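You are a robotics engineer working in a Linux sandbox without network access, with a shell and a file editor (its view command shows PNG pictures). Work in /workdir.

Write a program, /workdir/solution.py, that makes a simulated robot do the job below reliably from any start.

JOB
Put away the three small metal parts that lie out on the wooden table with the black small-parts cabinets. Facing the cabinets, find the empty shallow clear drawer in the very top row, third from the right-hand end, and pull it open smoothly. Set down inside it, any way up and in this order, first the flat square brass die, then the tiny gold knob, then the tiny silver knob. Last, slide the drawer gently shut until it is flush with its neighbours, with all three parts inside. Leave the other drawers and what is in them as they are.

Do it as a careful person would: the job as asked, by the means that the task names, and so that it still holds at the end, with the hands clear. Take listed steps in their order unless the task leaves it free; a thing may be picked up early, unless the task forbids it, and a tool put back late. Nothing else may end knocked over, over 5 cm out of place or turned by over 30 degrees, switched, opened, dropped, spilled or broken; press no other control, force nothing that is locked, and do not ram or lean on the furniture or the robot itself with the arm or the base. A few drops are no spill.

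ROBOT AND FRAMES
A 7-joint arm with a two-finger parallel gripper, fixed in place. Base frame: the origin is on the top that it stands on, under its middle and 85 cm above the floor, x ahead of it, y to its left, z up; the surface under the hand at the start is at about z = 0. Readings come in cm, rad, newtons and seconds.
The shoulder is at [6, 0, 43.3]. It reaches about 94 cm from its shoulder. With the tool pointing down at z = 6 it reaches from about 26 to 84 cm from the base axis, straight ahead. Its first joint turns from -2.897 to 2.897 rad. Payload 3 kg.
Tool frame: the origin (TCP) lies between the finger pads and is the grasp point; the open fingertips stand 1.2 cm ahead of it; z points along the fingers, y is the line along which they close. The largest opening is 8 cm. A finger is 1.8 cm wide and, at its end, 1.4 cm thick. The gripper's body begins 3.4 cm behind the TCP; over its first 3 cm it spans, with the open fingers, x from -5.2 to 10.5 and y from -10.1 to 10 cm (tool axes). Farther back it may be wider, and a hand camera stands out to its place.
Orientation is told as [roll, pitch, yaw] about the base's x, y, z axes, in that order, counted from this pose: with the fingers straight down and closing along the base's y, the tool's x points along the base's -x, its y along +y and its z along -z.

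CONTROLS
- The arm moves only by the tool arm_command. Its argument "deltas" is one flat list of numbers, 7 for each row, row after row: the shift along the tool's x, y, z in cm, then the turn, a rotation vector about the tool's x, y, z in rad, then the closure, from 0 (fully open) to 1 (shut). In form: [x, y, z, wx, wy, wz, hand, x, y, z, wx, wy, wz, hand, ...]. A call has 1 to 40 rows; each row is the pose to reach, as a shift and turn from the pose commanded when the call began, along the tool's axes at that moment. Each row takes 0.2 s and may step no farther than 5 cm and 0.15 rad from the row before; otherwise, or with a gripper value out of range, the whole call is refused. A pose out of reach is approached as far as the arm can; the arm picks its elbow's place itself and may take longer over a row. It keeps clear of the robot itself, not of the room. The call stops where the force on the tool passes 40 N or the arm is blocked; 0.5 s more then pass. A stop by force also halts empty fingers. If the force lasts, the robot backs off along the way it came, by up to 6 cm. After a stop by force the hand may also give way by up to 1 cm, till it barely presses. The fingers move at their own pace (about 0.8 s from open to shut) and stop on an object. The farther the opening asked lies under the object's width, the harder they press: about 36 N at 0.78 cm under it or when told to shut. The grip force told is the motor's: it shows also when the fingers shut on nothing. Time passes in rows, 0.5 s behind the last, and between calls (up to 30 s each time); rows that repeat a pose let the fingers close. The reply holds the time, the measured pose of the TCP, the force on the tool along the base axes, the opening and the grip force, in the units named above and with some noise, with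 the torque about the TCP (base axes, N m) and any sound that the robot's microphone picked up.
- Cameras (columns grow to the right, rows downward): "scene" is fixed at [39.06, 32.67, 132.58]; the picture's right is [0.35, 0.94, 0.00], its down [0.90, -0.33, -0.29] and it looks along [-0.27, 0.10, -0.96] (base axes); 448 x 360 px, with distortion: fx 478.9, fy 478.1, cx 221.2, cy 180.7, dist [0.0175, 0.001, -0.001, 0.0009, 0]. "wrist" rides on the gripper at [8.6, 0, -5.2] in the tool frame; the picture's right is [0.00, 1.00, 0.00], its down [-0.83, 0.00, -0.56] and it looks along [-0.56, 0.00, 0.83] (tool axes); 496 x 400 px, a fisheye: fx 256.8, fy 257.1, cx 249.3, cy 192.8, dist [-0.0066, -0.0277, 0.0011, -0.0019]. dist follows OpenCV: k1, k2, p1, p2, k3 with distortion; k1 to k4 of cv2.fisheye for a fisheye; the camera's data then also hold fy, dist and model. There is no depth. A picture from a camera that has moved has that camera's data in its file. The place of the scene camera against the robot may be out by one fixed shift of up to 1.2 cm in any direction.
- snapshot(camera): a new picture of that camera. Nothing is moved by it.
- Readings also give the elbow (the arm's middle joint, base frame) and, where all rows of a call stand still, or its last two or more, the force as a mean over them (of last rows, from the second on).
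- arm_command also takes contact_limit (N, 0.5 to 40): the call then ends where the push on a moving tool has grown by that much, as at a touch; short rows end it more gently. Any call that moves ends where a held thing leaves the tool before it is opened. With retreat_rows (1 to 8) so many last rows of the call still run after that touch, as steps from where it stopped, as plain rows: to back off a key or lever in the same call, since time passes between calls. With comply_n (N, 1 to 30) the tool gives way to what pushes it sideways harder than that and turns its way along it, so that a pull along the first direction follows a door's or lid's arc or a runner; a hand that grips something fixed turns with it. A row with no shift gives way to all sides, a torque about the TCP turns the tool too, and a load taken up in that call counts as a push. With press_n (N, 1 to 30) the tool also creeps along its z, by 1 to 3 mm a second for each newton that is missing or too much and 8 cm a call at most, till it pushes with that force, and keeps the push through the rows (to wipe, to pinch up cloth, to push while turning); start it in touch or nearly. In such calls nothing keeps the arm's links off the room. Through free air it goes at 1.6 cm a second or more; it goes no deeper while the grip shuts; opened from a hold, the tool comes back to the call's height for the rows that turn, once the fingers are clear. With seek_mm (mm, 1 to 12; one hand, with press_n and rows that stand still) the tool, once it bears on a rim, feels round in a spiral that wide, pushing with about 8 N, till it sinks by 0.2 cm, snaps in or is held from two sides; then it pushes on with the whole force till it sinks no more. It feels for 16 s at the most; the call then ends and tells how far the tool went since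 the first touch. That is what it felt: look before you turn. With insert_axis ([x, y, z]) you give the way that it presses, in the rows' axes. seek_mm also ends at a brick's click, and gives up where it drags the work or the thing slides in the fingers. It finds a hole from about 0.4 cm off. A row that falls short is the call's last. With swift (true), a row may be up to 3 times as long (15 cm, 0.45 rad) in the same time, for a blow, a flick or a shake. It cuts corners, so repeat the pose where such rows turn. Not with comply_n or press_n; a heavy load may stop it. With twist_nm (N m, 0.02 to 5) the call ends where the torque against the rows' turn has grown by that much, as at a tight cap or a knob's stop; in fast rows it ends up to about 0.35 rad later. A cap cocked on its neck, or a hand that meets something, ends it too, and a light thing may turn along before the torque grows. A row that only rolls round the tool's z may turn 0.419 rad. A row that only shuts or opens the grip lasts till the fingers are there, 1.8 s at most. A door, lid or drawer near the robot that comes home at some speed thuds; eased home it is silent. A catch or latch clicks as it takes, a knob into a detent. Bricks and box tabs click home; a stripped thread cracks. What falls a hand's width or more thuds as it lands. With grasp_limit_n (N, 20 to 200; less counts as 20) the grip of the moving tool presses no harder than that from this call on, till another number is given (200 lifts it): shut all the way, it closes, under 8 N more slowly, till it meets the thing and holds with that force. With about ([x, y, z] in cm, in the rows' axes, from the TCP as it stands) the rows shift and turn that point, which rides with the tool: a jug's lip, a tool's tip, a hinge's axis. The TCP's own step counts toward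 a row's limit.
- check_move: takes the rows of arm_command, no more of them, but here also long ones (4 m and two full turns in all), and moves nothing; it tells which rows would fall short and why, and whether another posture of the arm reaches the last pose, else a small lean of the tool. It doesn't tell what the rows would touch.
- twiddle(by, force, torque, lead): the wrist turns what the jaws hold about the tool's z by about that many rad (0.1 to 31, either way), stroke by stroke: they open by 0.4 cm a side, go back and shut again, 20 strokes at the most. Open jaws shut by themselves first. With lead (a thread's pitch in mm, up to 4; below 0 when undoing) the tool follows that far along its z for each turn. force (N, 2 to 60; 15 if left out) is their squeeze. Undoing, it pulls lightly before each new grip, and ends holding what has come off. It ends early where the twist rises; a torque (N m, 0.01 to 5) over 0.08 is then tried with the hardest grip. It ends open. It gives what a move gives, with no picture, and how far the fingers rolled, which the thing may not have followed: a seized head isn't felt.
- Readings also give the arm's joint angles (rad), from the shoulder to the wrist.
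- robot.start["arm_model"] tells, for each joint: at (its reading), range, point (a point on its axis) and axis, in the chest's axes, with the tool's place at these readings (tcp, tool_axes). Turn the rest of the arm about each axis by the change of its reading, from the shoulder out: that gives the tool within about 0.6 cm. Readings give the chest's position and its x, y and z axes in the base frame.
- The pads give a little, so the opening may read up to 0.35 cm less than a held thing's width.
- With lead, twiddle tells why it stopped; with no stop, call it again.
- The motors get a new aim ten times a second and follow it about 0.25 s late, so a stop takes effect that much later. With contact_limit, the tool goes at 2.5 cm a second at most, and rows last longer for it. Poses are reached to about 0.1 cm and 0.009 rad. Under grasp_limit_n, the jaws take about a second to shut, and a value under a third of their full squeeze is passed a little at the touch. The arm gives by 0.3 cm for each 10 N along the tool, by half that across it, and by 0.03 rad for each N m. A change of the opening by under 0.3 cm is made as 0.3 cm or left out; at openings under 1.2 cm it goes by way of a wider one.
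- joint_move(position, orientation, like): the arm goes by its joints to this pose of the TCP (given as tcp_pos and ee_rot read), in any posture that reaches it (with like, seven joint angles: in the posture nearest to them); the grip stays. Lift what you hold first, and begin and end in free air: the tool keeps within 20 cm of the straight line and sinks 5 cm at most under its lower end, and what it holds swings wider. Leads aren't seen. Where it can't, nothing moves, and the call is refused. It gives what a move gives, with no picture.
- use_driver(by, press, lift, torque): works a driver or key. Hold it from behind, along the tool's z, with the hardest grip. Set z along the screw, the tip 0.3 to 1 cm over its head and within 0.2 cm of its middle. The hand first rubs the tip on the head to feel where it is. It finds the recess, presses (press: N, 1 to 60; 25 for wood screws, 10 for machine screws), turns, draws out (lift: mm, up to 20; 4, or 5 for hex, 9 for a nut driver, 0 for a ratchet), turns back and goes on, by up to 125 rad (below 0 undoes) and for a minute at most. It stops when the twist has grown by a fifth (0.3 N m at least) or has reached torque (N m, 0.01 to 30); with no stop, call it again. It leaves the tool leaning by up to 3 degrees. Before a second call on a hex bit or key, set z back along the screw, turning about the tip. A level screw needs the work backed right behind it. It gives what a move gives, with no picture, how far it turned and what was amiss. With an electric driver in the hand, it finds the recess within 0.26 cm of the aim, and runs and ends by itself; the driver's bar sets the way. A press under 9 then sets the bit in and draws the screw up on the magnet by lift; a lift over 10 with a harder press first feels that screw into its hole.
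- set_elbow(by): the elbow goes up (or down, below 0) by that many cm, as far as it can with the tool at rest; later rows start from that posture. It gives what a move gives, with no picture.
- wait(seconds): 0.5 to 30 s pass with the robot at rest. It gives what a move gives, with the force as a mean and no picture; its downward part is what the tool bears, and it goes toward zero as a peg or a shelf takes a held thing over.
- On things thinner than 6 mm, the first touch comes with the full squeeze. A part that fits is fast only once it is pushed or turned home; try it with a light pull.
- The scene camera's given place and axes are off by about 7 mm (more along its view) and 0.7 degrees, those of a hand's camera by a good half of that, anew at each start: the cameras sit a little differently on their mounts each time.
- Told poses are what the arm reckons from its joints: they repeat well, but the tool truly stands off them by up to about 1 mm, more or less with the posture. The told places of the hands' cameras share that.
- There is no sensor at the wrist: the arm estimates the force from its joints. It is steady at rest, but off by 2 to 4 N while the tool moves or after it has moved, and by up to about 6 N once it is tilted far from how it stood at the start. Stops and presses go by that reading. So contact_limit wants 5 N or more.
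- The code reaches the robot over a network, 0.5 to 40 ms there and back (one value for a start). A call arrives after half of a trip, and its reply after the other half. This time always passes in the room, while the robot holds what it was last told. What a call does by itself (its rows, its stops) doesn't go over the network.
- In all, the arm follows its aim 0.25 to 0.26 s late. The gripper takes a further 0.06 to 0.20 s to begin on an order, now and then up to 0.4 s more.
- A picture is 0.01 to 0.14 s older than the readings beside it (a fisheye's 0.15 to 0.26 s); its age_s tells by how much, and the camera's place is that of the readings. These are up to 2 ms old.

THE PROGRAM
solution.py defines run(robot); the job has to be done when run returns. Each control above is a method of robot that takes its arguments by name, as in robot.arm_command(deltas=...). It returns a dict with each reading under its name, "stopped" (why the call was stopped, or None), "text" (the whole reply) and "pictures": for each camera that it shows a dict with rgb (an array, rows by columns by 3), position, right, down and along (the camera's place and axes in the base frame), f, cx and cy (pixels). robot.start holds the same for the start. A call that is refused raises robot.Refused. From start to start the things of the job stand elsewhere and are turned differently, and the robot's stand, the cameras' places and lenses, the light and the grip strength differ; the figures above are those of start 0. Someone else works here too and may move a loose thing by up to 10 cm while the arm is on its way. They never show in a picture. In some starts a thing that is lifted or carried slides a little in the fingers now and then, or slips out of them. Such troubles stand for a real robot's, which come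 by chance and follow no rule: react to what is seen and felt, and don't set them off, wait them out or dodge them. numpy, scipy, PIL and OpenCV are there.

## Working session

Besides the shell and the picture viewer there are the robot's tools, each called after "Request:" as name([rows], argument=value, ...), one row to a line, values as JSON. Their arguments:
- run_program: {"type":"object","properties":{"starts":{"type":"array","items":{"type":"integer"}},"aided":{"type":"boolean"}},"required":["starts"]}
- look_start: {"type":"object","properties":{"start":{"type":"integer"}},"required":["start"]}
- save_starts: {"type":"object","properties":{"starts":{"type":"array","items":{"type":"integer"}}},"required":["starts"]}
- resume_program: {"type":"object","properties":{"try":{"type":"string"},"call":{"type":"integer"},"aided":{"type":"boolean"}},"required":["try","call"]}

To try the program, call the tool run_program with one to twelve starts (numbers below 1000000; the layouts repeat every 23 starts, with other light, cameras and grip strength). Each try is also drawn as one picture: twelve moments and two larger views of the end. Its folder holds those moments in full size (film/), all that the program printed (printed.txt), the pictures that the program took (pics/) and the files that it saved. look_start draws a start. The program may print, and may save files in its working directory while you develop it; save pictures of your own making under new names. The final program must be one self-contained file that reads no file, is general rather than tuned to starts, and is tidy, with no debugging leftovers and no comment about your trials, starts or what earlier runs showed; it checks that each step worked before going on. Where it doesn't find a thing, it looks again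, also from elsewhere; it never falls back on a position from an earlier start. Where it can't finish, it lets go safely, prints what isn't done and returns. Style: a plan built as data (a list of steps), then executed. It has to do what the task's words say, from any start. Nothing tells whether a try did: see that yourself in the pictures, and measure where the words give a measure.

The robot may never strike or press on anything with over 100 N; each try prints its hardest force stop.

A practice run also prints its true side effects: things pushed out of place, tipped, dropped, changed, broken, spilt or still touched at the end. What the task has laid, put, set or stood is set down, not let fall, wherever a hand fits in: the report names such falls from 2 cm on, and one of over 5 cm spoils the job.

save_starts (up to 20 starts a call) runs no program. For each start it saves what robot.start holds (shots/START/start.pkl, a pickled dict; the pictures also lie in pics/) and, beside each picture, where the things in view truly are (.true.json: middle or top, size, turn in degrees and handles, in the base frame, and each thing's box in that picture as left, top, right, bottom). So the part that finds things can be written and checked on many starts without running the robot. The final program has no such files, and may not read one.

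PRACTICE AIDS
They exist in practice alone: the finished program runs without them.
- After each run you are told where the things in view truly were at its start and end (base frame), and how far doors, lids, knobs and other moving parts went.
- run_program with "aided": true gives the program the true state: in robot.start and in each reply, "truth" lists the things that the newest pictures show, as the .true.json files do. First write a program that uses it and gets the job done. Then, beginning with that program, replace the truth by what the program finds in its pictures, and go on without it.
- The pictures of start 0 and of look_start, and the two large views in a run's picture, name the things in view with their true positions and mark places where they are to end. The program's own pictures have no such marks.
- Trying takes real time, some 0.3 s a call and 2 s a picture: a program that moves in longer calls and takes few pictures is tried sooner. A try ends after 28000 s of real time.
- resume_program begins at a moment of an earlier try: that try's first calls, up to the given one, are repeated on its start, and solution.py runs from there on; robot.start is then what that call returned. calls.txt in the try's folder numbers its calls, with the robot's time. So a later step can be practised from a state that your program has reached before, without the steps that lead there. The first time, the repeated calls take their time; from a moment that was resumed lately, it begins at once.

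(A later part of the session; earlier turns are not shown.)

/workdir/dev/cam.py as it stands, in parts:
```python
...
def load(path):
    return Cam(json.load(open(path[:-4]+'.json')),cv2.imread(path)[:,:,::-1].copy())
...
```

```bash
cd /workdir && ls && for f in dev/base.py dev/kin.py dev/cam.py dev/fit1.py dev/handm.py dev/sheet.py; do echo "=== $f"; cat $f; done; ls dev runs
```

```text
dev
pics
runs
shots
solution.py
start0
tools_show.py
=== dev/base.py
import numpy as np, cv2, pickle, time
from scipy.spatial.transform import Rotation as Rot
R0=np.diag([-1.,1.,-1.])
def unit(v):
    v=np.asarray(v,float); return v/np.linalg.norm(v)
def rot_of(r): return Rot.from_euler('xyz',r['ee_rot']).as_matrix()@R0
def rpy_of(R): return Rot.from_matrix(R@R0.T).as_euler('xyz')
def frame(z,x):
    z=unit(z); x=np.asarray(x,float); x=unit(x-z*(x@z)); return np.column_stack([x,np.cross(z,x),z])
class Arm:
    def __init__(s,robot):
        s.robot=robot; s.r=robot.start; s.p=np.array(s.r['tcp_pos']); s.R=rot_of(s.r); s.g=1-s.r['width']/8
        s.g=min(max(s.g,0),1)
    def go(s,p=None,R=None,g=None,step=3.0,turn=0.12,hold=0,**kw):
        p=s.p if p is None else np.array(p,float); R=s.R if R is None else R; g=s.g if g is None else g
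        d=s.R.T@(p-s.p); w=Rot.from_matrix(s.R.T@R).as_rotvec()
        n=int(max(1,np.ceil(np.linalg.norm(d)/step),np.ceil(np.linalg.norm(w)/turn)))
        rows=[]
        for i in list(range(1,n+1))+[n]*hold: rows+=list(d*i/n)+list(w*i/n)+[g]
        s.r=s.robot.arm_command(deltas=[float(x) for x in rows],**kw); s.g=g
        s.p,s.R=p,R
        err=np.linalg.norm(np.array(s.r['tcp_pos'])-p)
        if s.r['stopped'] or err>0.5:
            print('STOP',s.r['stopped'],err); s.p=np.array(s.r['tcp_pos']); s.R=rot_of(s.r)
        print('go',np.round(p,2),s.r['tcp_pos'],s.r['ee_rot'],'F',s.r['ft_force'],'w',s.r['width'],s.r['finger_force'],s.r['joint angles'],s.r['clock'],list(s.r['pictures']))
        return s.r
    def jm(s,p,R,like=None):
        kw={} if like is None else {'like':[float(x) for x in like]}
        s.r=s.robot.joint_move(position=[float(x) for x in p],orientation=[float(x) for x in rpy_of(R)],**kw)
        s.p=np.array(s.r['tcp_pos']); s.R=rot_of(s.r)
        print('jm',np.round(p,2),s.r['stopped'],s.r['tcp_pos'],s.r['ee_rot'],s.r['joint angles'],s.r['clock'])
        return s.r
=== dev/kin.py
import numpy as np
from scipy.spatial.transform import Rotation as Rot
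# joint axes and points with all readings at zero
AX=np.array([[0,0,1],[0,1,0],[0,0,1],[0,1,0],[0,0,1],[0,1,0],[0,0,1.]])
PT=np.array([[6,0,43.3],[6,0,43.3],[6,0,74.9],[14.25,0,74.9],[6,0,113.3],[6,0,113.3],[-2.8,0,113.3]])
TCP0=np.array([-2.8,0,133.99])
LO=np.array([-2.862,-1.728,-2.862,0.105,-2.862,-0.576,-3.648]); HI=np.array([2.862,1.728,2.862,3.037,2.862,3.124,2.077])
def links(q):
    q=np.asarray(q,float); sh=q.shape[:-1]
    R=np.broadcast_to(np.eye(3),sh+(3,3)); t=np.zeros(sh+(3,)); Rs=[];ts=[]
    for i in range(7):
        c,s=np.cos(q[...,i]),np.sin(q[...,i]); J=np.zeros(sh+(3,3))
        a,b,k=(0,1,2) if i%2==0 else (2,0,1)
        J[...,a,a]=c;J[...,b,b]=c;J[...,a,b]=-s;J[...,b,a]=s;J[...,k,k]=1
        Rn=R@J; t=t+R@PT[i]-Rn@PT[i]; R=Rn; Rs.append(R); ts.append(t)
    return np.stack(Rs,-3),np.stack(ts,-2)
def fk(q):
    R,t=links(q); return R[...,6,:,:]@TCP0+t[...,6,:],R[...,6,:,:]
def rotvec(M):
    return Rot.from_matrix(M.reshape(-1,3,3)).as_rotvec().reshape(M.shape[:-1])
def ik(p,R,q,iters=40,margin=0.06):
    q=np.array(q,float).reshape(-1,7)
    for it in range(iters+1):
        Rs,ts=links(q); tcp=Rs[:,6]@TCP0+ts[:,6]
        e=np.concatenate([(p-tcp)/25,rotvec(R@Rs[:,6].transpose(0,2,1))],1)
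        err=np.linalg.norm(e,axis=1)
        if it==iters or err.max()<1e-4: break
        ax=np.einsum('njab,jb->nja',Rs,AX); pt=np.einsum('njab,jb->nja',Rs,PT)+ts
        J=np.concatenate([np.cross(ax,tcp[:,None]-pt)/25,ax],2).transpose(0,2,1)
        free=np.ones_like(q)
        for _ in range(2):
            Jf=J*free[:,None]
            dq=(Jf.transpose(0,2,1)@np.linalg.solve(Jf@Jf.transpose(0,2,1)+2e-3*np.eye(6),e[...,None]))[...,0]
            free=free*~(((q<=LO+margin)&(dq<0))|((q>=HI-margin)&(dq>0)))
        dq*=np.minimum(1,0.5/(abs(dq).max(1,keepdims=True)+1e-9))
        q=np.clip(q+dq,LO+margin,HI-margin)
    return q,err<2e-3
=== dev/cam.py
import numpy as np, cv2, json
class Cam:
    def __init__(s,d,rgb=None):
        s.rgb=d['rgb'] if rgb is None else rgb
        s.p=np.array(d['position'],float); s.R=np.array([d['right'],d['down'],d['along']],float)
        s.f=np.array([d['f'],d.get('fy',d['f'])]); s.c=np.array([d['cx'],d['cy']]); s.k=np.array(d['dist'],float); s.fish=d['model']=='fisheye'
    def project(s,P):
        q=(np.asarray(P,float)-s.p)@s.R.T
        if s.fish:
            r=np.hypot(q[...,0],q[...,1])+1e-9; t=np.arctan2(r,q[...,2]); t=np.minimum(t,1.45); t2=t*t; k=s.k
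            m=q[...,:2]*(t*(1+t2*(k[0]+t2*(k[1]+t2*(k[2]+t2*k[3]))))/r)[...,None]
        else:
            z=np.maximum(q[...,2],1e-3); x=np.clip(q[...,0]/z,-1.5,1.5); y=np.clip(q[...,1]/z,-1.5,1.5); r2=x*x+y*y; k1,k2,p1,p2,k3=s.k
            g=1+r2*(k1+r2*(k2+r2*k3))
            m=np.stack([x*g+2*p1*x*y+p2*(r2+2*x*x),y*g+p1*(r2+2*y*y)+2*p2*x*y],-1)
        return m*s.f+s.c
    def ray(s,uv):
        m=(np.asarray(uv,float)-s.c)/s.f
        if s.fish:
            td=np.linalg.norm(m,axis=-1)+1e-9; t=td.copy(); k=s.k
            for _ in range(12):
                t2=t*t; t=td/(1+t2*(k[0]+t2*(k[1]+t2*(k[2]+t2*k[3]))))
            q=np.concatenate([m*(np.sin(t)/td)[...,None],np.cos(t)[...,None]],-1)
        else:
            K=np.eye(3); u=cv2.undistortPoints(m.reshape(-1,1,2),K,s.k).reshape(m.shape)
            q=np.concatenate([u,np.ones(u.shape[:-1]+(1,))],-1); q/=np.linalg.norm(q,axis=-1,keepdims=True)
        return q@s.R
    def on_plane(s,uv,n,d):
        r=s.ray(uv); n=np.array(n,float); return s.p+r*((d-s.p@n)/(r@n))[...,None]
    def warp(s,o,a,b,na,nb):
        P=np.asarray(o,float)+np.arange(na)[None,:,None]*np.asarray(a,float)+np.arange(nb)[:,None,None]*np.asarray(b,float)
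        uv=s.project(P).astype(np.float32)
        return cv2.remap(s.rgb,uv[...,0],uv[...,1],cv2.INTER_CUBIC)
def load(path):
    return Cam(json.load(open(path[:-4]+'.json')),cv2.imread(path)[:,:,::-1].copy())
def tri(obs):
    A=np.zeros((3,3));b=np.zeros(3)
    for c,uv in obs:
        r=c.ray(uv);M=np.eye(3)-np.outer(r,r);A+=M;b+=M@c.p
    P=np.linalg.solve(A,b); return P.round(2),[np.round(c.project(P)-uv,1) for c,uv in obs]
def save(path,im): cv2.imwrite(path,np.ascontiguousarray(im[:,:,::-1]) if im.ndim==3 else im)
=== dev/fit1.py
import sys,glob; sys.path.insert(0,'dev')
from cam import *
from scipy.spatial.transform import Rotation as Rot
from scipy.optimize import least_squares
from scipy.ndimage import map_coordinates
import copy
VU=[-4.85,4.85,14.55]; HZ=[52.5,45.2,37.9,30.0,22.5,15.2,7.9]; CU=[-9.7,0,9.7,19.4]; RZ=[56.2,48.9,41.6,34.3,26.2,18.9,11.6,4.3]
def adj(c,m):
    c=copy.copy(c); c.p=c.p+m[:3]@c.R; c.R=Rot.from_rotvec(m[3:6]).as_matrix()@c.R; return c
def cab(b):
    n=np.array([np.cos(b[2]),np.sin(b[2]),0]); r=np.array([-n[1],n[0],0]); return np.array([b[0],b[1],0]),r,n
def freemask(uv):
    x,y=uv[...,0],uv[...,1]
    ok=(np.hypot(x-248,y-195)<245)&(y>3)&(x>3)&(x<492)&(y<355-(x-248)**2/1100)
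    return ok&~((y>250)&(abs(x-245)>70))
def measure(c,b):
    O,r,n=cab(b); up=np.array([0,0,1.]); g=c.rgb.astype(float).mean(2); out=[]
    segs=[(0,i,O+r*u+up*z,r,up,1.6) for i,u in enumerate(VU) for z in RZ]+[(1,i,O+r*u+up*z,up,r,2.8) for i,z in enumerate(HZ) for u in CU]
    t=np.arange(-2,2.01,0.05)
    for kind,i,P,a,l,h in segs:
        uv=c.project(P+t[None,:,None]*a+np.linspace(-h,h,13)[:,None,None]*l)
        if not freemask(uv).all(): continue
        sc=np.linalg.norm(uv[6,-1]-uv[6,0])/4
        if sc<3: continue
        p=map_coordinates(g,[uv[...,1],uv[...,0]],order=1).mean(0)
        k=np.argmin(p[16:-16])+16
        lo=p[k]; L=np.percentile(p[:k],80);R=np.percentile(p[k:],80)
        if lo>0.7*min(L,R): continue
        dl=np.nonzero(p[:k+1]<lo+0.55*(L-lo))[0][0]; dr=k+np.nonzero(p[k:]<lo+0.55*(R-lo))[0][-1]
        if dl==0 or dr==len(t)-1: continue
        e0=np.interp(lo+0.55*(L-lo),[p[dl],p[dl-1]],[t[dl],t[dl-1]]); e1=np.interp(lo+0.55*(R-lo),[p[dr],p[dr+1]],[t[dr],t[dr+1]])
        out.append((kind,i,c.project(P+a*(e0+e1)/2),e1-e0,P))
    return out
if __name__=='__main__':
    cams=[load(f) for f in sorted(glob.glob('runs/005_start3/pics/*wrist.png'))[1:10]]+[load(f'runs/004_start3/pics/{i:03d}_wrist.png') for i in (0,2,5,7,9)]
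    x=np.r_[np.zeros(6),40.2,32.3,-np.pi/2,VU,HZ,0,0,0]
    x0=x.copy()
    def cc(c,x):
        c=adj(c,x[:6]); c.f=c.f*(1+x[19]); c.c=c.c+x[20:22]; return c
    for free_intr in (0,0,0,1,1):
        obs=[measure(cc(c,x),x[6:9]) for c in cams]
        def res(x,split=False):
            O,r,n=cab(x[6:9]); up=np.array([0,0,1.]); R=[]
            for c,ob in zip(cams,obs):
                c=cc(c,x); rays=c.ray(np.array([o[2] for o in ob]))
                P=np.array([O+r*x[9+o[1]] if o[0]==0 else O+up*x[12+o[1]] for o in ob]); D=np.array([up if o[0]==0 else r for o in ob])
                N=np.cross(P-c.p,D); N/=np.linalg.norm(N,axis=1)[:,None]
                R.append((N*rays).sum(1)*257)
            if split: return R
            return np.r_[np.concatenate(R),(x[9]+x[10])*100,x[19:]*np.array([10,.01,.01])*(1 if free_intr else 1e5)]
        s=least_squares(res,x,loss='soft_l1',f_scale=0.5); x=s.x
        print(np.round(x,3),'rms',np.round([np.std(r) for r in res(x,True)],2),[len(o) for o in obs])
        VU[:]=x[9:12];HZ[:]=x[12:19]
        if not free_intr: np.save('/tmp/mount3.npy',x[:6])
    print(np.median([o[3] for ob in obs for o in ob if o[0]==0]),np.median([o[3] for ob in obs for o in ob if o[0]==1]))
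=== dev/handm.py
import numpy as np
from scipy.spatial.transform import Rotation as Rot
def loft(secs,n=0.5):
    """surface points of a solid through rectangular sections (z,x0,x1,y0,y1)"""
    P=[]
    for a,b in zip(secs[:-1],secs[1:]):
        for t in np.linspace(0,1,int(abs(a[0]-b[0])/n)+2):
            z,x0,x1,y0,y1=np.array(a)*(1-t)+np.array(b)*t
            for y in np.linspace(y0,y1,int(abs(y1-y0)/n)+2): P+=[(x0,y,z),(x1,y,z)]
            for x in np.linspace(x0,x1,int(abs(x1-x0)/n)+2): P+=[(x,y0,z),(x,y1,z)]
    return np.array(P)
def hand(w,n=0.5):
    f=loft([(1.2,-.9,.9,0,1.3),(-.8,-.9,.9,0,1.5),(-2.4,-1.05,1.05,0.5,2.5),(-3.7,-1.05,1.05,0.5,2.6)],n)+[0,w/2,0]
    body=loft([(-3.7,-1.9,1.9,-9.5,9.4),(-4.5,-2.05,2.05,-10.1,10),(-10.4,-2.5,2.5,-9.6,9.0)],n)
    body[:,0]*=1+0.27*np.clip((-body[:,2]-4.5)/5.9,0,1)*np.clip((10-abs(body[:,1]))/8,0,1)
    box=loft([(-4.5,-5.25,-2.8,-1.6,1.6),(-8,-5.25,-2.8,-1.6,1.6)],n)
    C=np.array([[.83,0,.56],[0,1,0],[-.56,0,.83]])
    cam=loft([(0,-1.35,1.35,-1.55,1.35),(-2.6,-1.35,1.35,-1.55,1.35)],n)@C+[8.6,0,-5.2]
    st=np.concatenate([np.linspace([8.2,y,-7+dz],[2.6,y,-10+dz],14) for y in(-.6,.6) for dz in (-.5,.5)])
    a=np.linspace(0,2*np.pi,24,endpoint=False)
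    l7=np.concatenate([np.c_[r*np.cos(a),r*np.sin(a),0*a+z] for r,z in ((3.2,-10.4),(4.4,-11.4),(4.4,-13),(4.4,-16),(4.4,-19),(4.4,-22),(4.4,-27))])
    grip=loft([(-10.7,-2.8,2.8,-9.3,-4),(-13.6,-2.8,2.8,-9,-4)],n*2)
    return dict(fp=f,fm=f*[1,-1,1],body=body,box=box,cam=cam,st=st,l7=l7,grip=grip)
def sdbox(P,lo,hi):
    d=np.maximum(np.array(lo)-P,P-np.array(hi)); return np.linalg.norm(np.maximum(d,0),axis=-1)+np.minimum(d.max(-1),0)
=== dev/sheet.py
import cv2,numpy as np,sys
# sheet.py out scale cols files...
out,sc,cols=sys.argv[1],float(sys.argv[2]),int(sys.argv[3])
L=[]
for f in sys.argv[4:]:
    im=cv2.imread(f); im=cv2.resize(im,None,fx=sc,fy=sc,interpolation=cv2.INTER_CUBIC if sc>1 else cv2.INTER_AREA)
    cv2.putText(im,f.split('/')[-1][:-4],(3,14),0,0.5,(0,0,255),1); L.append(im)
h=max(i.shape[0] for i in L);w=max(i.shape[1] for i in L)
L=[cv2.copyMakeBorder(i,0,h-i.shape[0],0,w-i.shape[1],0) for i in L]
while len(L)%cols: L.append(np.zeros_like(L[0]))
cv2.imwrite(out,np.vstack([np.hstack(L[i:i+cols]) for i in range(0,len(L),cols)]))
dev:
base.py
cam.py
e1.py
e2.py
e3.py
e4.py
e5.py
e6.py
e7.py
fit1.py
fit2.py
handm.py
kin.py
sheet.py

runs:
002_start1
004_start3
005_start3
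007_start2
007_start20
008_start3
009_start3
010_start6
011_start3
```

View /workdir/start0/pics/000_scene.png

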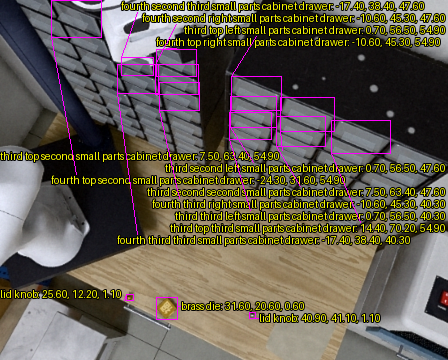

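View /workdir/start0/pics/000_wrist.png

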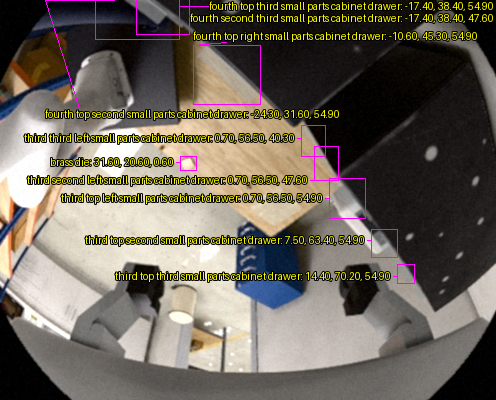

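```bash
cd /workdir && python3 - <<'E'
import cv2,numpy as np
for name in ('scene','wrist'):
    L=[]
    for s in range(24):
        im=cv2.imread(f'shots/{s}/pics/000_{name}.png'); im=cv2.resize(im,(320,258),interpolation=cv2.INTER_AREA)
        cv2.putText(im,str(s),(3,16),0,0.6,(0,0,255),2); L.append(im)
    cv2.imwrite(f'/tmp/all_{name}.png',np.vstack([np.hstack(L[i:i+6]) for i in range(0,24,6)]))
E
cat shots/0/pics/000_scene.true.json | head -c 1800; cat shots/0/pics/000_scene.json
```

```text
{"time_s": 0.0, "things": [{"name": "third top second small parts cabinet drawer", "centre": [7.5, 63.4, 54.9], "handles": [[13.4, 57.5, 56.5]], "moves": "slides", "axis": [0.71, -0.71, 0.0], "now": 0.0, "shut_open": [0.0, 12.5], "box": [280, 97, 334, 131]}, {"name": "brass die", "centre": [31.6, 20.6, 0.6], "size": [4.0, 4.0, 1.2], "yaw": -157.0, "tilt": 0, "foot_top_z": [0.0, 1.2], "box": [156, 297, 177, 319]}, {"name": "lid knob", "centre": [25.6, 12.2, 1.1], "size": [1.6, 1.5, 2.2], "yaw": 170.0, "tilt": 0, "foot_top_z": [0.0, 2.2], "box": [126, 294, 133, 300]}, {"name": "lid knob", "centre": [40.9, 41.1, 1.1], "size": [1.6, 1.5, 2.2], "yaw": 135.0, "tilt": 0, "foot_top_z": [0.0, 2.2], "box": [249, 312, 255, 318]}, {"name": "fourth top right small parts cabinet drawer", "centre": [-10.6, 45.3, 54.9], "handles": [[-4.7, 39.4, 56.5]], "moves": "slides", "axis": [0.71, -0.71, 0.0], "now": 0.0, "shut_open": [0.0, 12.5], "box": [156, 49, 196, 76]}, {"name": "third top left small parts cabinet drawer", "centre": [0.7, 56.5, 54.9], "handles": [[6.5, 50.7, 56.5]], "moves": "slides", "axis": [0.71, -0.71, 0.0], "now": 0.0, "shut_open": [0.0, 12.5], "box": [231, 76, 281, 110]}, {"name": "fourth top third small parts cabinet drawer", "centre": [-17.4, 38.4, 54.9], "handles": [[-11.6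, 32.6, 56.5]], "moves": "slides", "axis": [0.71, -0.71, 0.0], "now": 0.0, "shut_open": [0.0, 12.5]}, {"name": "fourth second right small parts cabinet drawer", "centre": [-10.6, 45.3, 47.6], "handles": [[-4.7, 39.4, 49.2]], "moves": "slides", "axis": [0.71, -0.71, 0.0], "now": 0.0, "shut_open": [0.0, 12.5], "box": [155, 64, 198, 94]}, {"name": "third second left small parts cabinet drawer", "centre": [0.7, 56.5, 47.6], "handles": [[6.5, 50.7, 49.2]], "moves": "slides", "axis": [0.71, -0.71, 0.0], "{"position": [39.06, 32.67, 132.58], "right": [0.3461, 0.9382, 0.0], "down": [0.8991, -0.3317, -0.2858], "along": [-0.2682, 0.0989, -0.9583], "f": 478.9, "cx": 221.2, "cy": 180.7, "fy": 478.1, "dist": [0.0175, 0.001, -0.001, 0.0009, 0], "model": "radial", "age_s": 0.051}
```

View /tmp/all_scene.png

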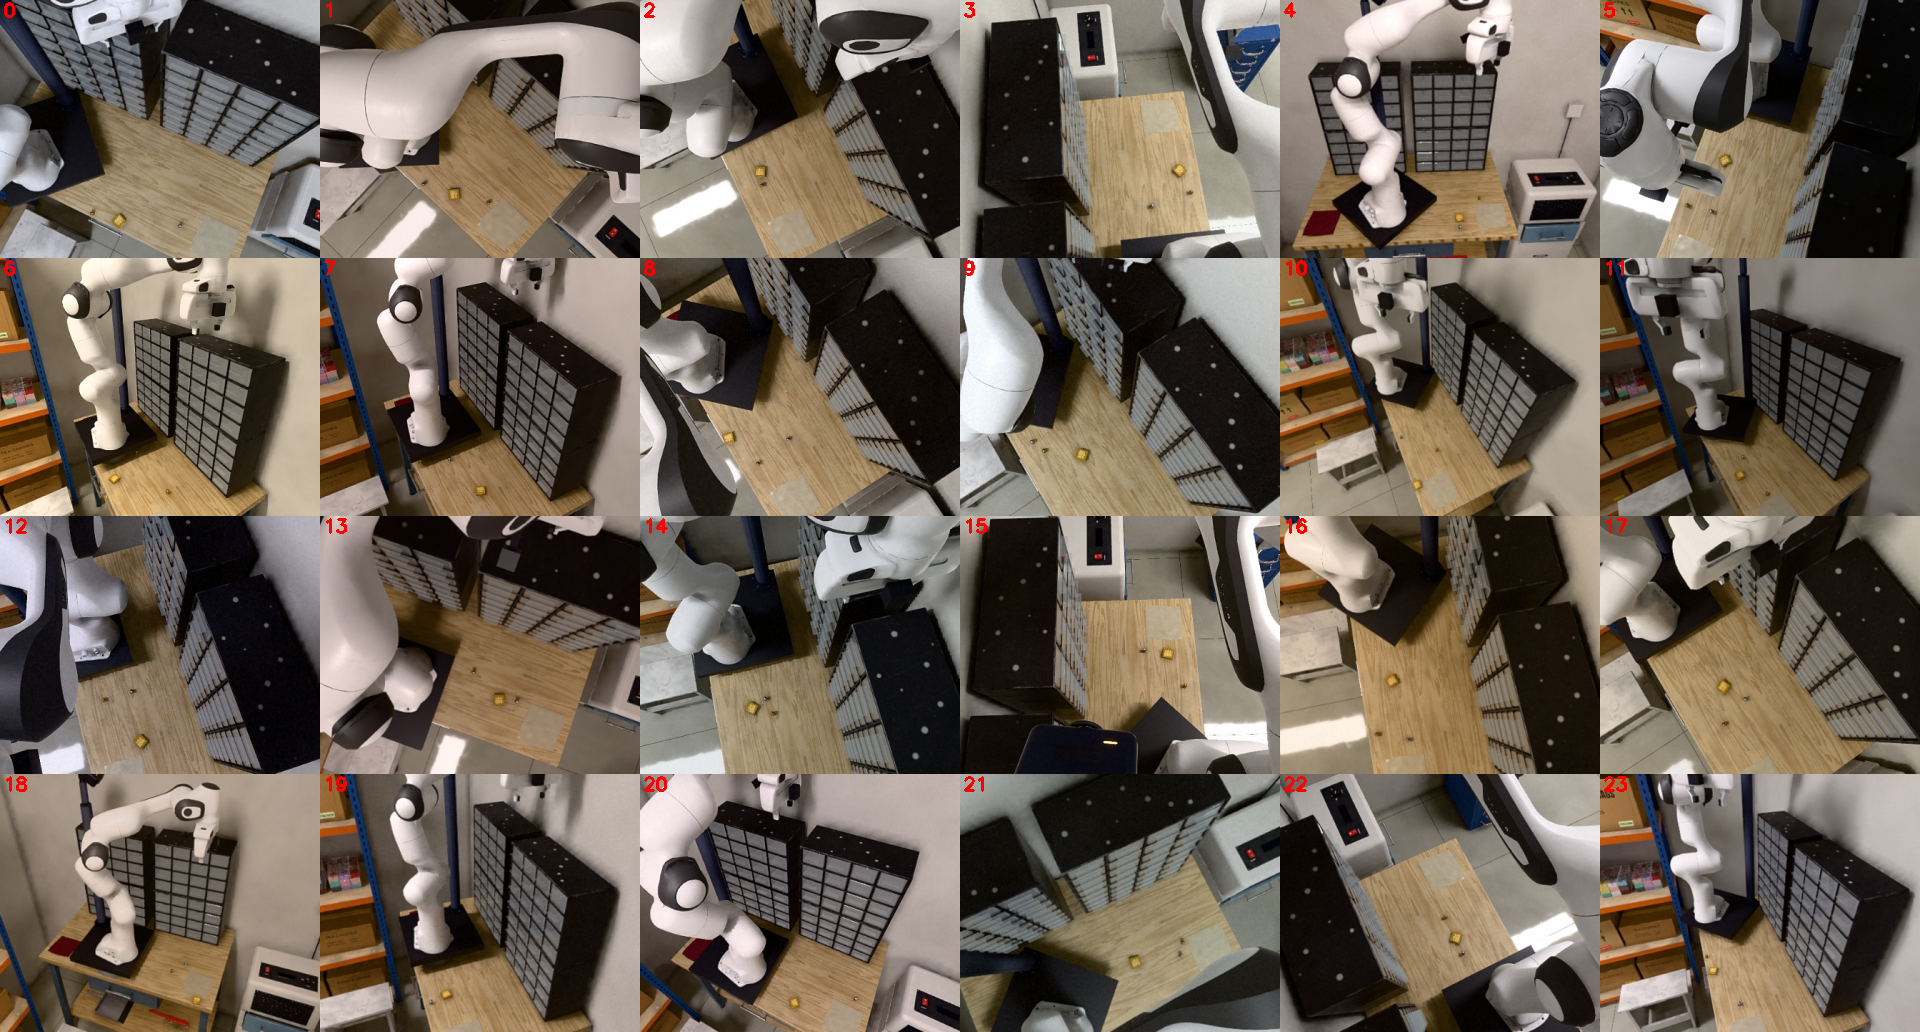

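View /tmp/all_wrist.png

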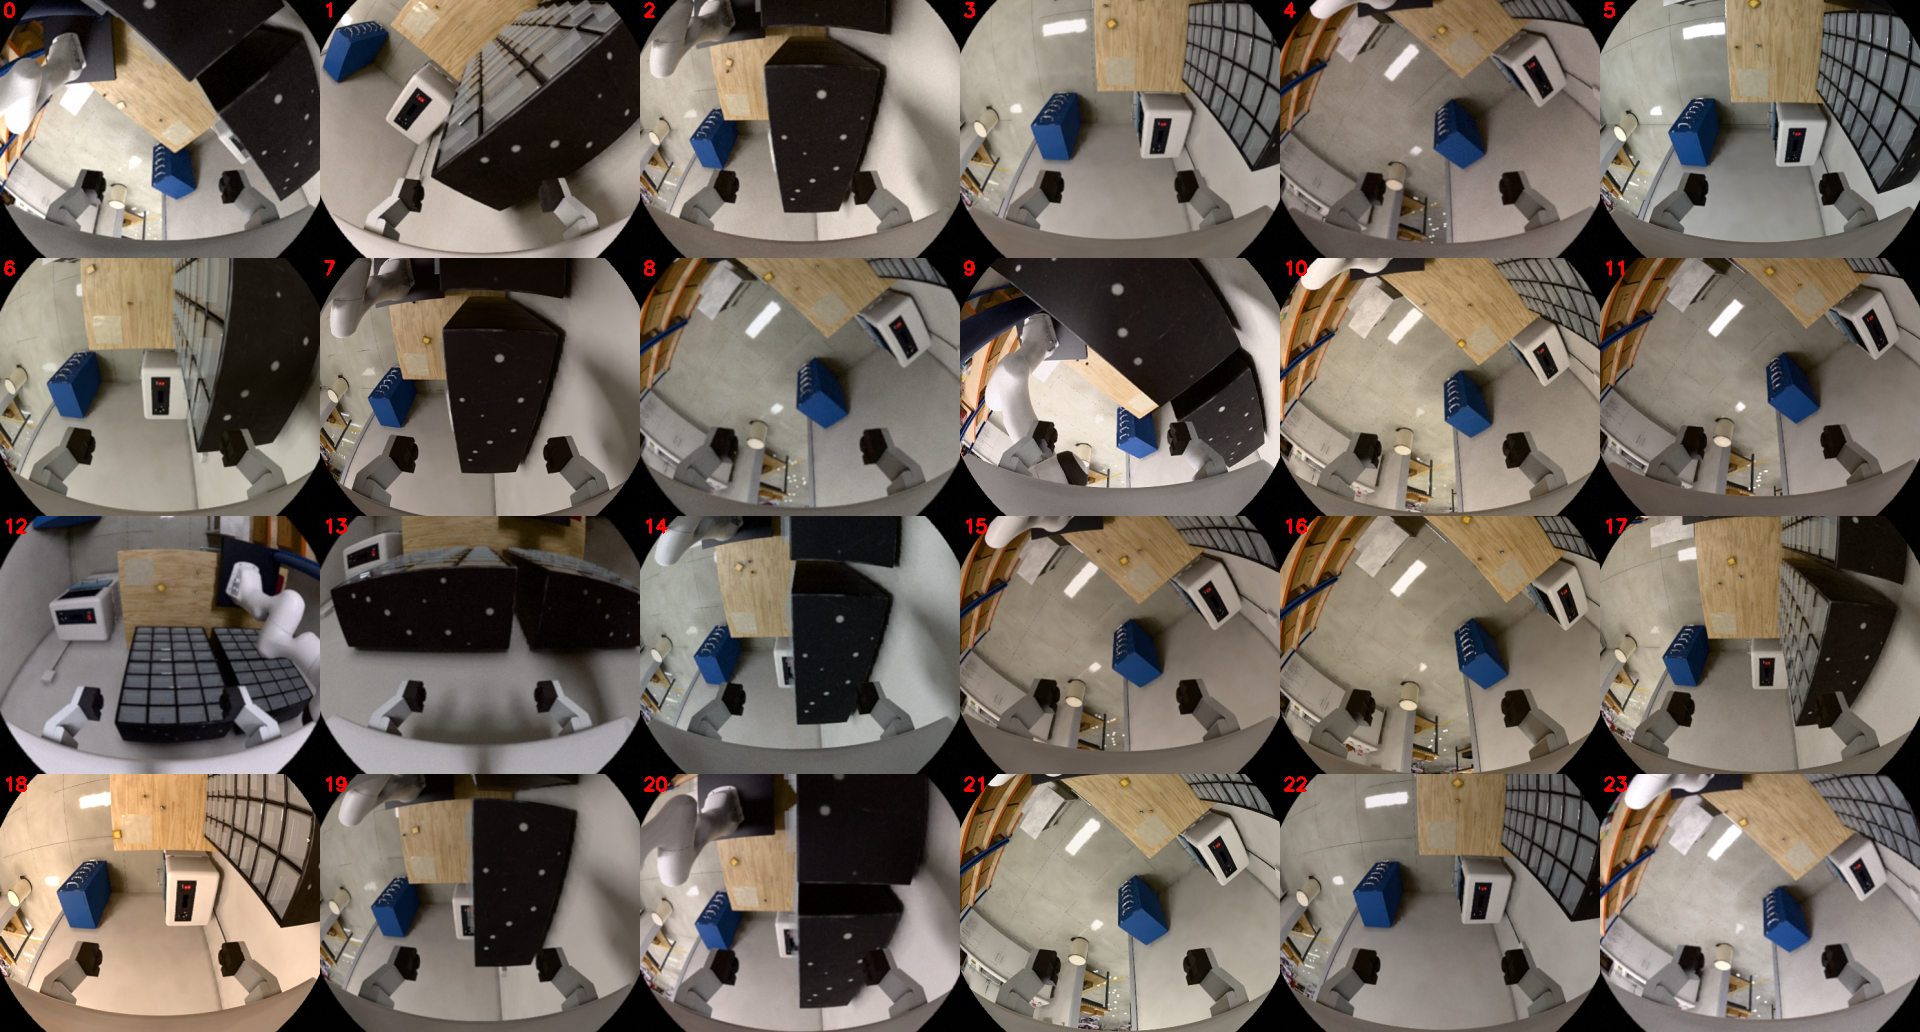

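```bash
cd /workdir && ls runs/*/ | head -60; grep -h "^go\|^jm" runs/005_start3/printed.txt | cut -c1-260 | head -30; head -20 runs/005_start3/calls.txt | cut -c1-200
```

```text
runs/002_start1/:
pics

runs/004_start3/:
calls.txt
film
film.png
pics
printed.txt
solution.py

runs/005_start3/:
calls.txt
film
film.png
pics
printed.txt
solution.py

runs/007_start2/:
calls.txt
film
film.png
pics
printed.txt
solution.py

runs/007_start20/:
calls.txt
film
film.png
pics
printed.txt
solution.py

runs/008_start3/:
calls.txt
film
film.png
pics
printed.txt
solution.py

runs/009_start3/:
calls.txt
film
film.png
pics
pose0.pkl
pose1.pkl
pose2.pkl
pose3.pkl
pose4.pkl
pose5.pkl
printed.txt
solution.py

runs/010_start6/:
calls.txt
film
go [40.2  5.2 64.5] [40.2, 5.14, 64.46] [0.005, 1.051, -1.566] F [1.3, -2.1, 0.4] w 7.99 0.1 [-0.253, -0.602, -0.112, 2.306, 0.93, 1.789, 1.278] 3.7 []
go [40.2  5.2 46.5] [40.19, 5.17, 46.41] [2.676, 1.566, 1.103] F [2.9, -1.1, -2.2] w 7.99 0.1 [-0.194, -0.25, -0.293, 2.644, 1.168, 1.84, 0.698] 6.5 []
go [52.2 15.2 50.5] [52.2, 15.16, 50.42] [1.949, 1.571, 0.381] F [3.0, -0.6, -1.6] w 7.99 0.0 [-0.021, -0.079, -0.115, 2.37, 1.473, 1.669, 0.843] 9.2 []
go [32.2 15.2 50.5] [32.21, 15.19, 50.45] [-0.033, 1.487, -1.604] F [0.8, -0.7, -2.7] w 7.99 0.0 [-0.126, -0.813, -0.112, 2.957, 1.321, 1.651, 0.988] 12.2 []
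go [45.2 17.2 36.5] [45.23, 17.22, 36.37] [3.121, 1.393, 1.55] F [2.9, -0.5, -1.4] w 7.99 0.1 [-0.002, 0.178, -0.127, 2.569, 1.532, 1.805, 0.396] 15.2 []
go [40.2 21.2 53.5] [40.23, 21.22, 53.45] [-3.141, 1.311, 1.574] F [2.1, -0.9, -0.9] w 7.99 0.1 [0.059, -0.407, -0.068, 2.766, 1.731, 1.74, 0.794] 18.1 []
go [40.2 25.2 49.5] [40.2, 25.16, 49.51] [2.717, 1.571, 1.141] F [1.8, -1.2, 1.6] w 7.99 0.1 [0.089, -0.435, 0.066, 2.749, 1.695, 1.48, 0.822] 20.3 []
go [40.2 26.2 56.5] [40.19, 26.17, 56.49] [0.003, 1.309, -1.566] F [1.3, -1.7, -1.3] w 7.99 0.0 [0.073, -0.614, 0.148, 2.616, 1.485, 1.325, 1.178] 22.4 []
go [40.2 30.5 56.5] [40.17, 30.53, 56.48] [0.005, 1.31, -1.564] F [1.4, -2.9, 0.7] w 7.99 0.1 [0.098, -0.578, 0.25, 2.583, 1.581, 1.246, 1.18] 25.7 []
go [40.2 30.5 56.5] [40.14, 30.52, 56.47] [0.007, 1.313, -1.562] F [-2.0, -3.4, 0.7] w 5.57 24.8 [0.098, -0.579, 0.248, 2.585, 1.581, 1.246, 1.18] 27.8 []
go [40.2 28.5 56.5] [40.14, 28.47, 56.45] [0.005, 1.312, -1.562] F [-2.0, 0.0, 1.8] w 5.57 24.9 [0.082, -0.599, 0.206, 2.602, 1.539, 1.288, 1.178] 30.6 []
go [40.2 26.5 56.5] [40.13, 26.52, 56.46] [0.005, 1.312, -1.564] F [-1.3, -0.2, -1.4] w 5.57 24.8 [0.065, -0.614, 0.164, 2.618, 1.499, 1.326, 1.175] 32.3 []
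go [40.2 24.5 56.5] [40.15, 24.5, 56.44] [0.005, 1.312, -1.564] F [-3.2, -0.1, 1.4] w 5.57 24.9 [0.045, -0.627, 0.12, 2.628, 1.456, 1.365, 1.171] 34.0 []
go [40.2 22.5 56.5] [40.14, 22.42, 56.47] [0.005, 1.312, -1.564] F [-0.6, 0.2, 0.8] w 5.57 24.9 [0.026, -0.635, 0.077, 2.635, 1.41, 1.405, 1.166] 35.7 []
go [40.2 20.5 56.5] [40.14, 20.48, 56.47] [0.005, 1.311, -1.564] F [-2.6, 0.4, -1.5] w 5.57 25.3 [0.007, -0.639, 0.035, 2.637, 1.367, 1.443, 1.159] 37.4 []
go [40.2 18.5 56.5] [40.15, 18.43, 56.46] [0.005, 1.311, -1.564] F [-1.8, -0.6, 0.6] w 5.57 25.2 [-0.016, -0.639, -0.007, 2.637, 1.321, 1.484, 1.152] 39.1 []
go [40.2 18.5 56.5] [40.18, 18.48, 56.45] [0.005, 1.311, -1.564] F [1.1, -0.5, 0.0] w 7.97 0.0 [-0.014, -0.639, -0.007, 2.635, 1.321, 1.482, 1.152] 42.1 []
go [40.2 15.5 56.5] [40.25, 15.46, 56.45] [0.005, 1.311, -1.566] F [1.2, -1.5, -0.9] w 7.97 0.0 [-0.045, -0.628, -0.07, 2.625, 1.255, 1.539, 1.136] 43.0 []
go [40.2 16.2 66.5] [40.2, 16.18, 66.43] [-0.003, 0.785, -1.578] F [0.1, -1.4, -1.5] w 7.97 0.0 [-0.105, -0.672, 0.101, 2.244, 0.848, 1.583, 1.553] 45.6 []
go [54.2 21.2 66.5] [53.84, 21.05, 66.48] [0.004, 0.674, -0.044] F [-0.6, 0.9, -2.2] w 7.97 0.0 [0.195, 0.642, 0.215, 0.513, 0.295, 2.594, 0.661] 50.0 []
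go [54.2 17.2 52.5] [53.59, 17.01, 52.44] [1.932, 1.567, 1.892] F [-0.3, 0.2, -1.6] w 7.97 0.0 [-0.016, 0.878, 0.305, 0.922, 0.721, 2.806, 0.927] 53.1 []
1 3.7 s arm_command
2 4.8 s wait
3 4.8 s snapshot
4 6.5 s arm_command
5 7.5 s wait
6 7.5 s snapshot
7 9.2 s arm_command
8 10.3 s wait
9 10.3 s snapshot
10 12.2 s arm_command
11 13.2 s wait
12 13.2 s snapshot
13 15.2 s arm_command
14 16.2 s wait
15 16.2 s snapshot
16 18.1 s arm_command
17 19.1 s wait
18 19.1 s snapshot
19 20.3 s arm_command
20 21.3 s wait
```

```bash
cd /workdir && python3 - <<'E'
import pickle,json,numpy as np,glob
for s in range(23):
    st=pickle.load(open(f'shots/{s}/start.pkl','rb'))
    T={}
    parts=[]
    for cam in('scene','wrist'):
        for t in json.load(open(f'shots/{s}/pics/000_{cam}.true.json'))['things']:
            if 'drawer' in t['name']: T[t['name']]=t
            elif (t['name'],t['centre']) not in parts: parts.append((t['name'],t['centre']))
    t=T.get('third top second small parts cabinet drawer')
    if t is None: print(s,'no target',list(T)); continue
    n=np.array(t['axis'][:2]); n/=np.linalg.norm(n); O=np.array(t['handles'][0][:2])-0.95*n; r=np.array([-n[1],n[0]])
    print(s,'yaw',round(np.degrees(np.arctan2(r[1],r[0]))),'O',O.round(1),'base in cab',(-O@r).round(1),(O@n).round(1),'tcp',st['tcp_pos'],'q',st['joint angles'])
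E
```

```text
0 yaw 45 O [12.7 58.2] base in cab -50.1 -32.1 tcp [1.76, 40.99, 70.55] q [0.885, -0.464, 0.545, 1.74, 0.237, 1.796, 1.438]
1 yaw -45 O [44.1  1.4] base in cab -30.2 -32.1 tcp [51.28, -8.61, 69.77] q [-0.134, -0.23, -0.044, 1.634, -0.01, 1.738, -0.178]
2 yaw 0 O [30.2 32.2] base in cab -30.2 -32.2 tcp [18.85, 36.49, 75.59] q [1.07, -0.368, 0.112, 1.597, 0.044, 1.911, 1.189]
3 yaw 0 O [40.2 32.2] base in cab -40.2 -32.2 tcp [47.8, 0.17, 71.76] q [0.007, -0.333, -0.002, 1.681, -0.002, 1.798, 0.005]
4 yaw 45 O [-1.5 44.1] base in cab -30.1 -32.2 tcp [32.6, 24.92, 78.53] q [0.559, -0.377, 0.126, 1.513, 0.052, 2.004, 0.696]
5 yaw 0 O [50.2 32.2] base in cab -50.2 -32.2 tcp [53.48, 4.27, 69.69] q [0.024, -0.183, 0.056, 1.587, 0.01, 1.738, 0.082]
6 yaw 0 O [30.2 32.2] base in cab -30.2 -32.2 tcp [39.24, 25.88, 69.73] q [0.579, -0.353, 0.063, 1.752, 0.021, 1.74, 0.641]
7 yaw 0 O [30.2 32.2] base in cab -30.2 -32.2 tcp [17.47, 37.18, 76.56] q [1.162, -0.344, 0.075, 1.548, 0.028, 1.936, 1.243]
8 yaw 45 O [ 5.6 51.2] base in cab -40.2 -32.2 tcp [38.8, 29.65, 76.31] q [0.621, -0.185, 0.094, 1.398, 0.017, 1.929, 0.719]
9 yaw 45 O [12.7 58.2] base in cab -50.1 -32.1 tcp [-10.2, 37.03, 72.63] q [0.675, 1.018, 2.403, 1.59, -0.817, 2.239, -3.494]
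10 yaw 45 O [12.7 58.2] base in cab -50.1 -32.1 tcp [29.7, 28.47, 77.84] q [0.7, -0.374, 0.117, 1.532, 0.045, 1.981, 0.827]
11 yaw 45 O [ 5.6 51.2] base in cab -40.2 -32.2 tcp [44.35, 19.66, 77.15] q [0.384, -0.202, 0.072, 1.391, 0.016, 1.953, 0.461]
12 yaw -90 O [ 32.2 -30.1] base in cab -30.1 -32.2 tcp [-5.89, -40.59, 77.97] q [-1.829, -0.208, -0.021, 1.372, -0.005, 1.981, -1.854]
13 yaw -90 O [ 32.2 -30.1] base in cab -30.1 -32.2 tcp [37.06, -20.88, 79.72] q [-0.26, -0.332, -0.225, 1.426, -0.079, 2.035, -0.506]
14 yaw 0 O [40.2 32.2] base in cab -40.2 -32.2 tcp [26.18, 33.31, 77.76] q [0.88, -0.319, 0.103, 1.489, 0.035, 1.97, 0.991]
15 yaw 45 O [ 2.1 47.6] base in cab -35.1 -32.1 tcp [29.09, 28.86, 79.73] q [0.728, -0.335, 0.113, 1.44, 0.042, 2.035, 0.853]
16 yaw 45 O [12.7 58.2] base in cab -50.1 -32.1 tcp [44.56, 15.33, 73.02] q [0.281, -0.326, 0.072, 1.637, 0.024, 1.831, 0.356]
17 yaw 0 O [50.2 32.2] base in cab -50.2 -32.2 tcp [35.36, 20.81, 78.05] q [0.398, -0.401, 0.14, 1.548, 0.059, 1.991, 0.552]
18 yaw 0 O [25.1 32.2] base in cab -25.1 -32.2 tcp [41.41, 11.28, 70.53] q [0.677, -0.506, -0.241, 1.841, -0.119, 1.792, 0.44]
19 yaw 0 O [30.2 32.2] base in cab -30.2 -32.2 tcp [24.21, 33.15, 79.96] q [0.806, -0.309, 0.18, 1.401, 0.061, 2.042, 1.007]
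20 yaw 0 O [30.2 32.2] base in cab -30.2 -32.2 tcp [8.69, 32.43, 72.76] q [1.192, -0.597, 0.169, 1.852, 0.099, 1.878, 1.363]
21 yaw 45 O [ 5.6 51.2] base in cab -40.2 -32.2 tcp [35.48, 27.67, 78.55] q [0.672, -0.257, 0.061, 1.403, 0.017, 1.993, 0.737]
22 yaw 0 O [35.2 32.2] base in cab -35.2 -32.2 tcp [46.07, 0.35, 77.43] q [0.002, -0.29, 0.005, 1.471, 0.002, 1.96, 0.009]
```

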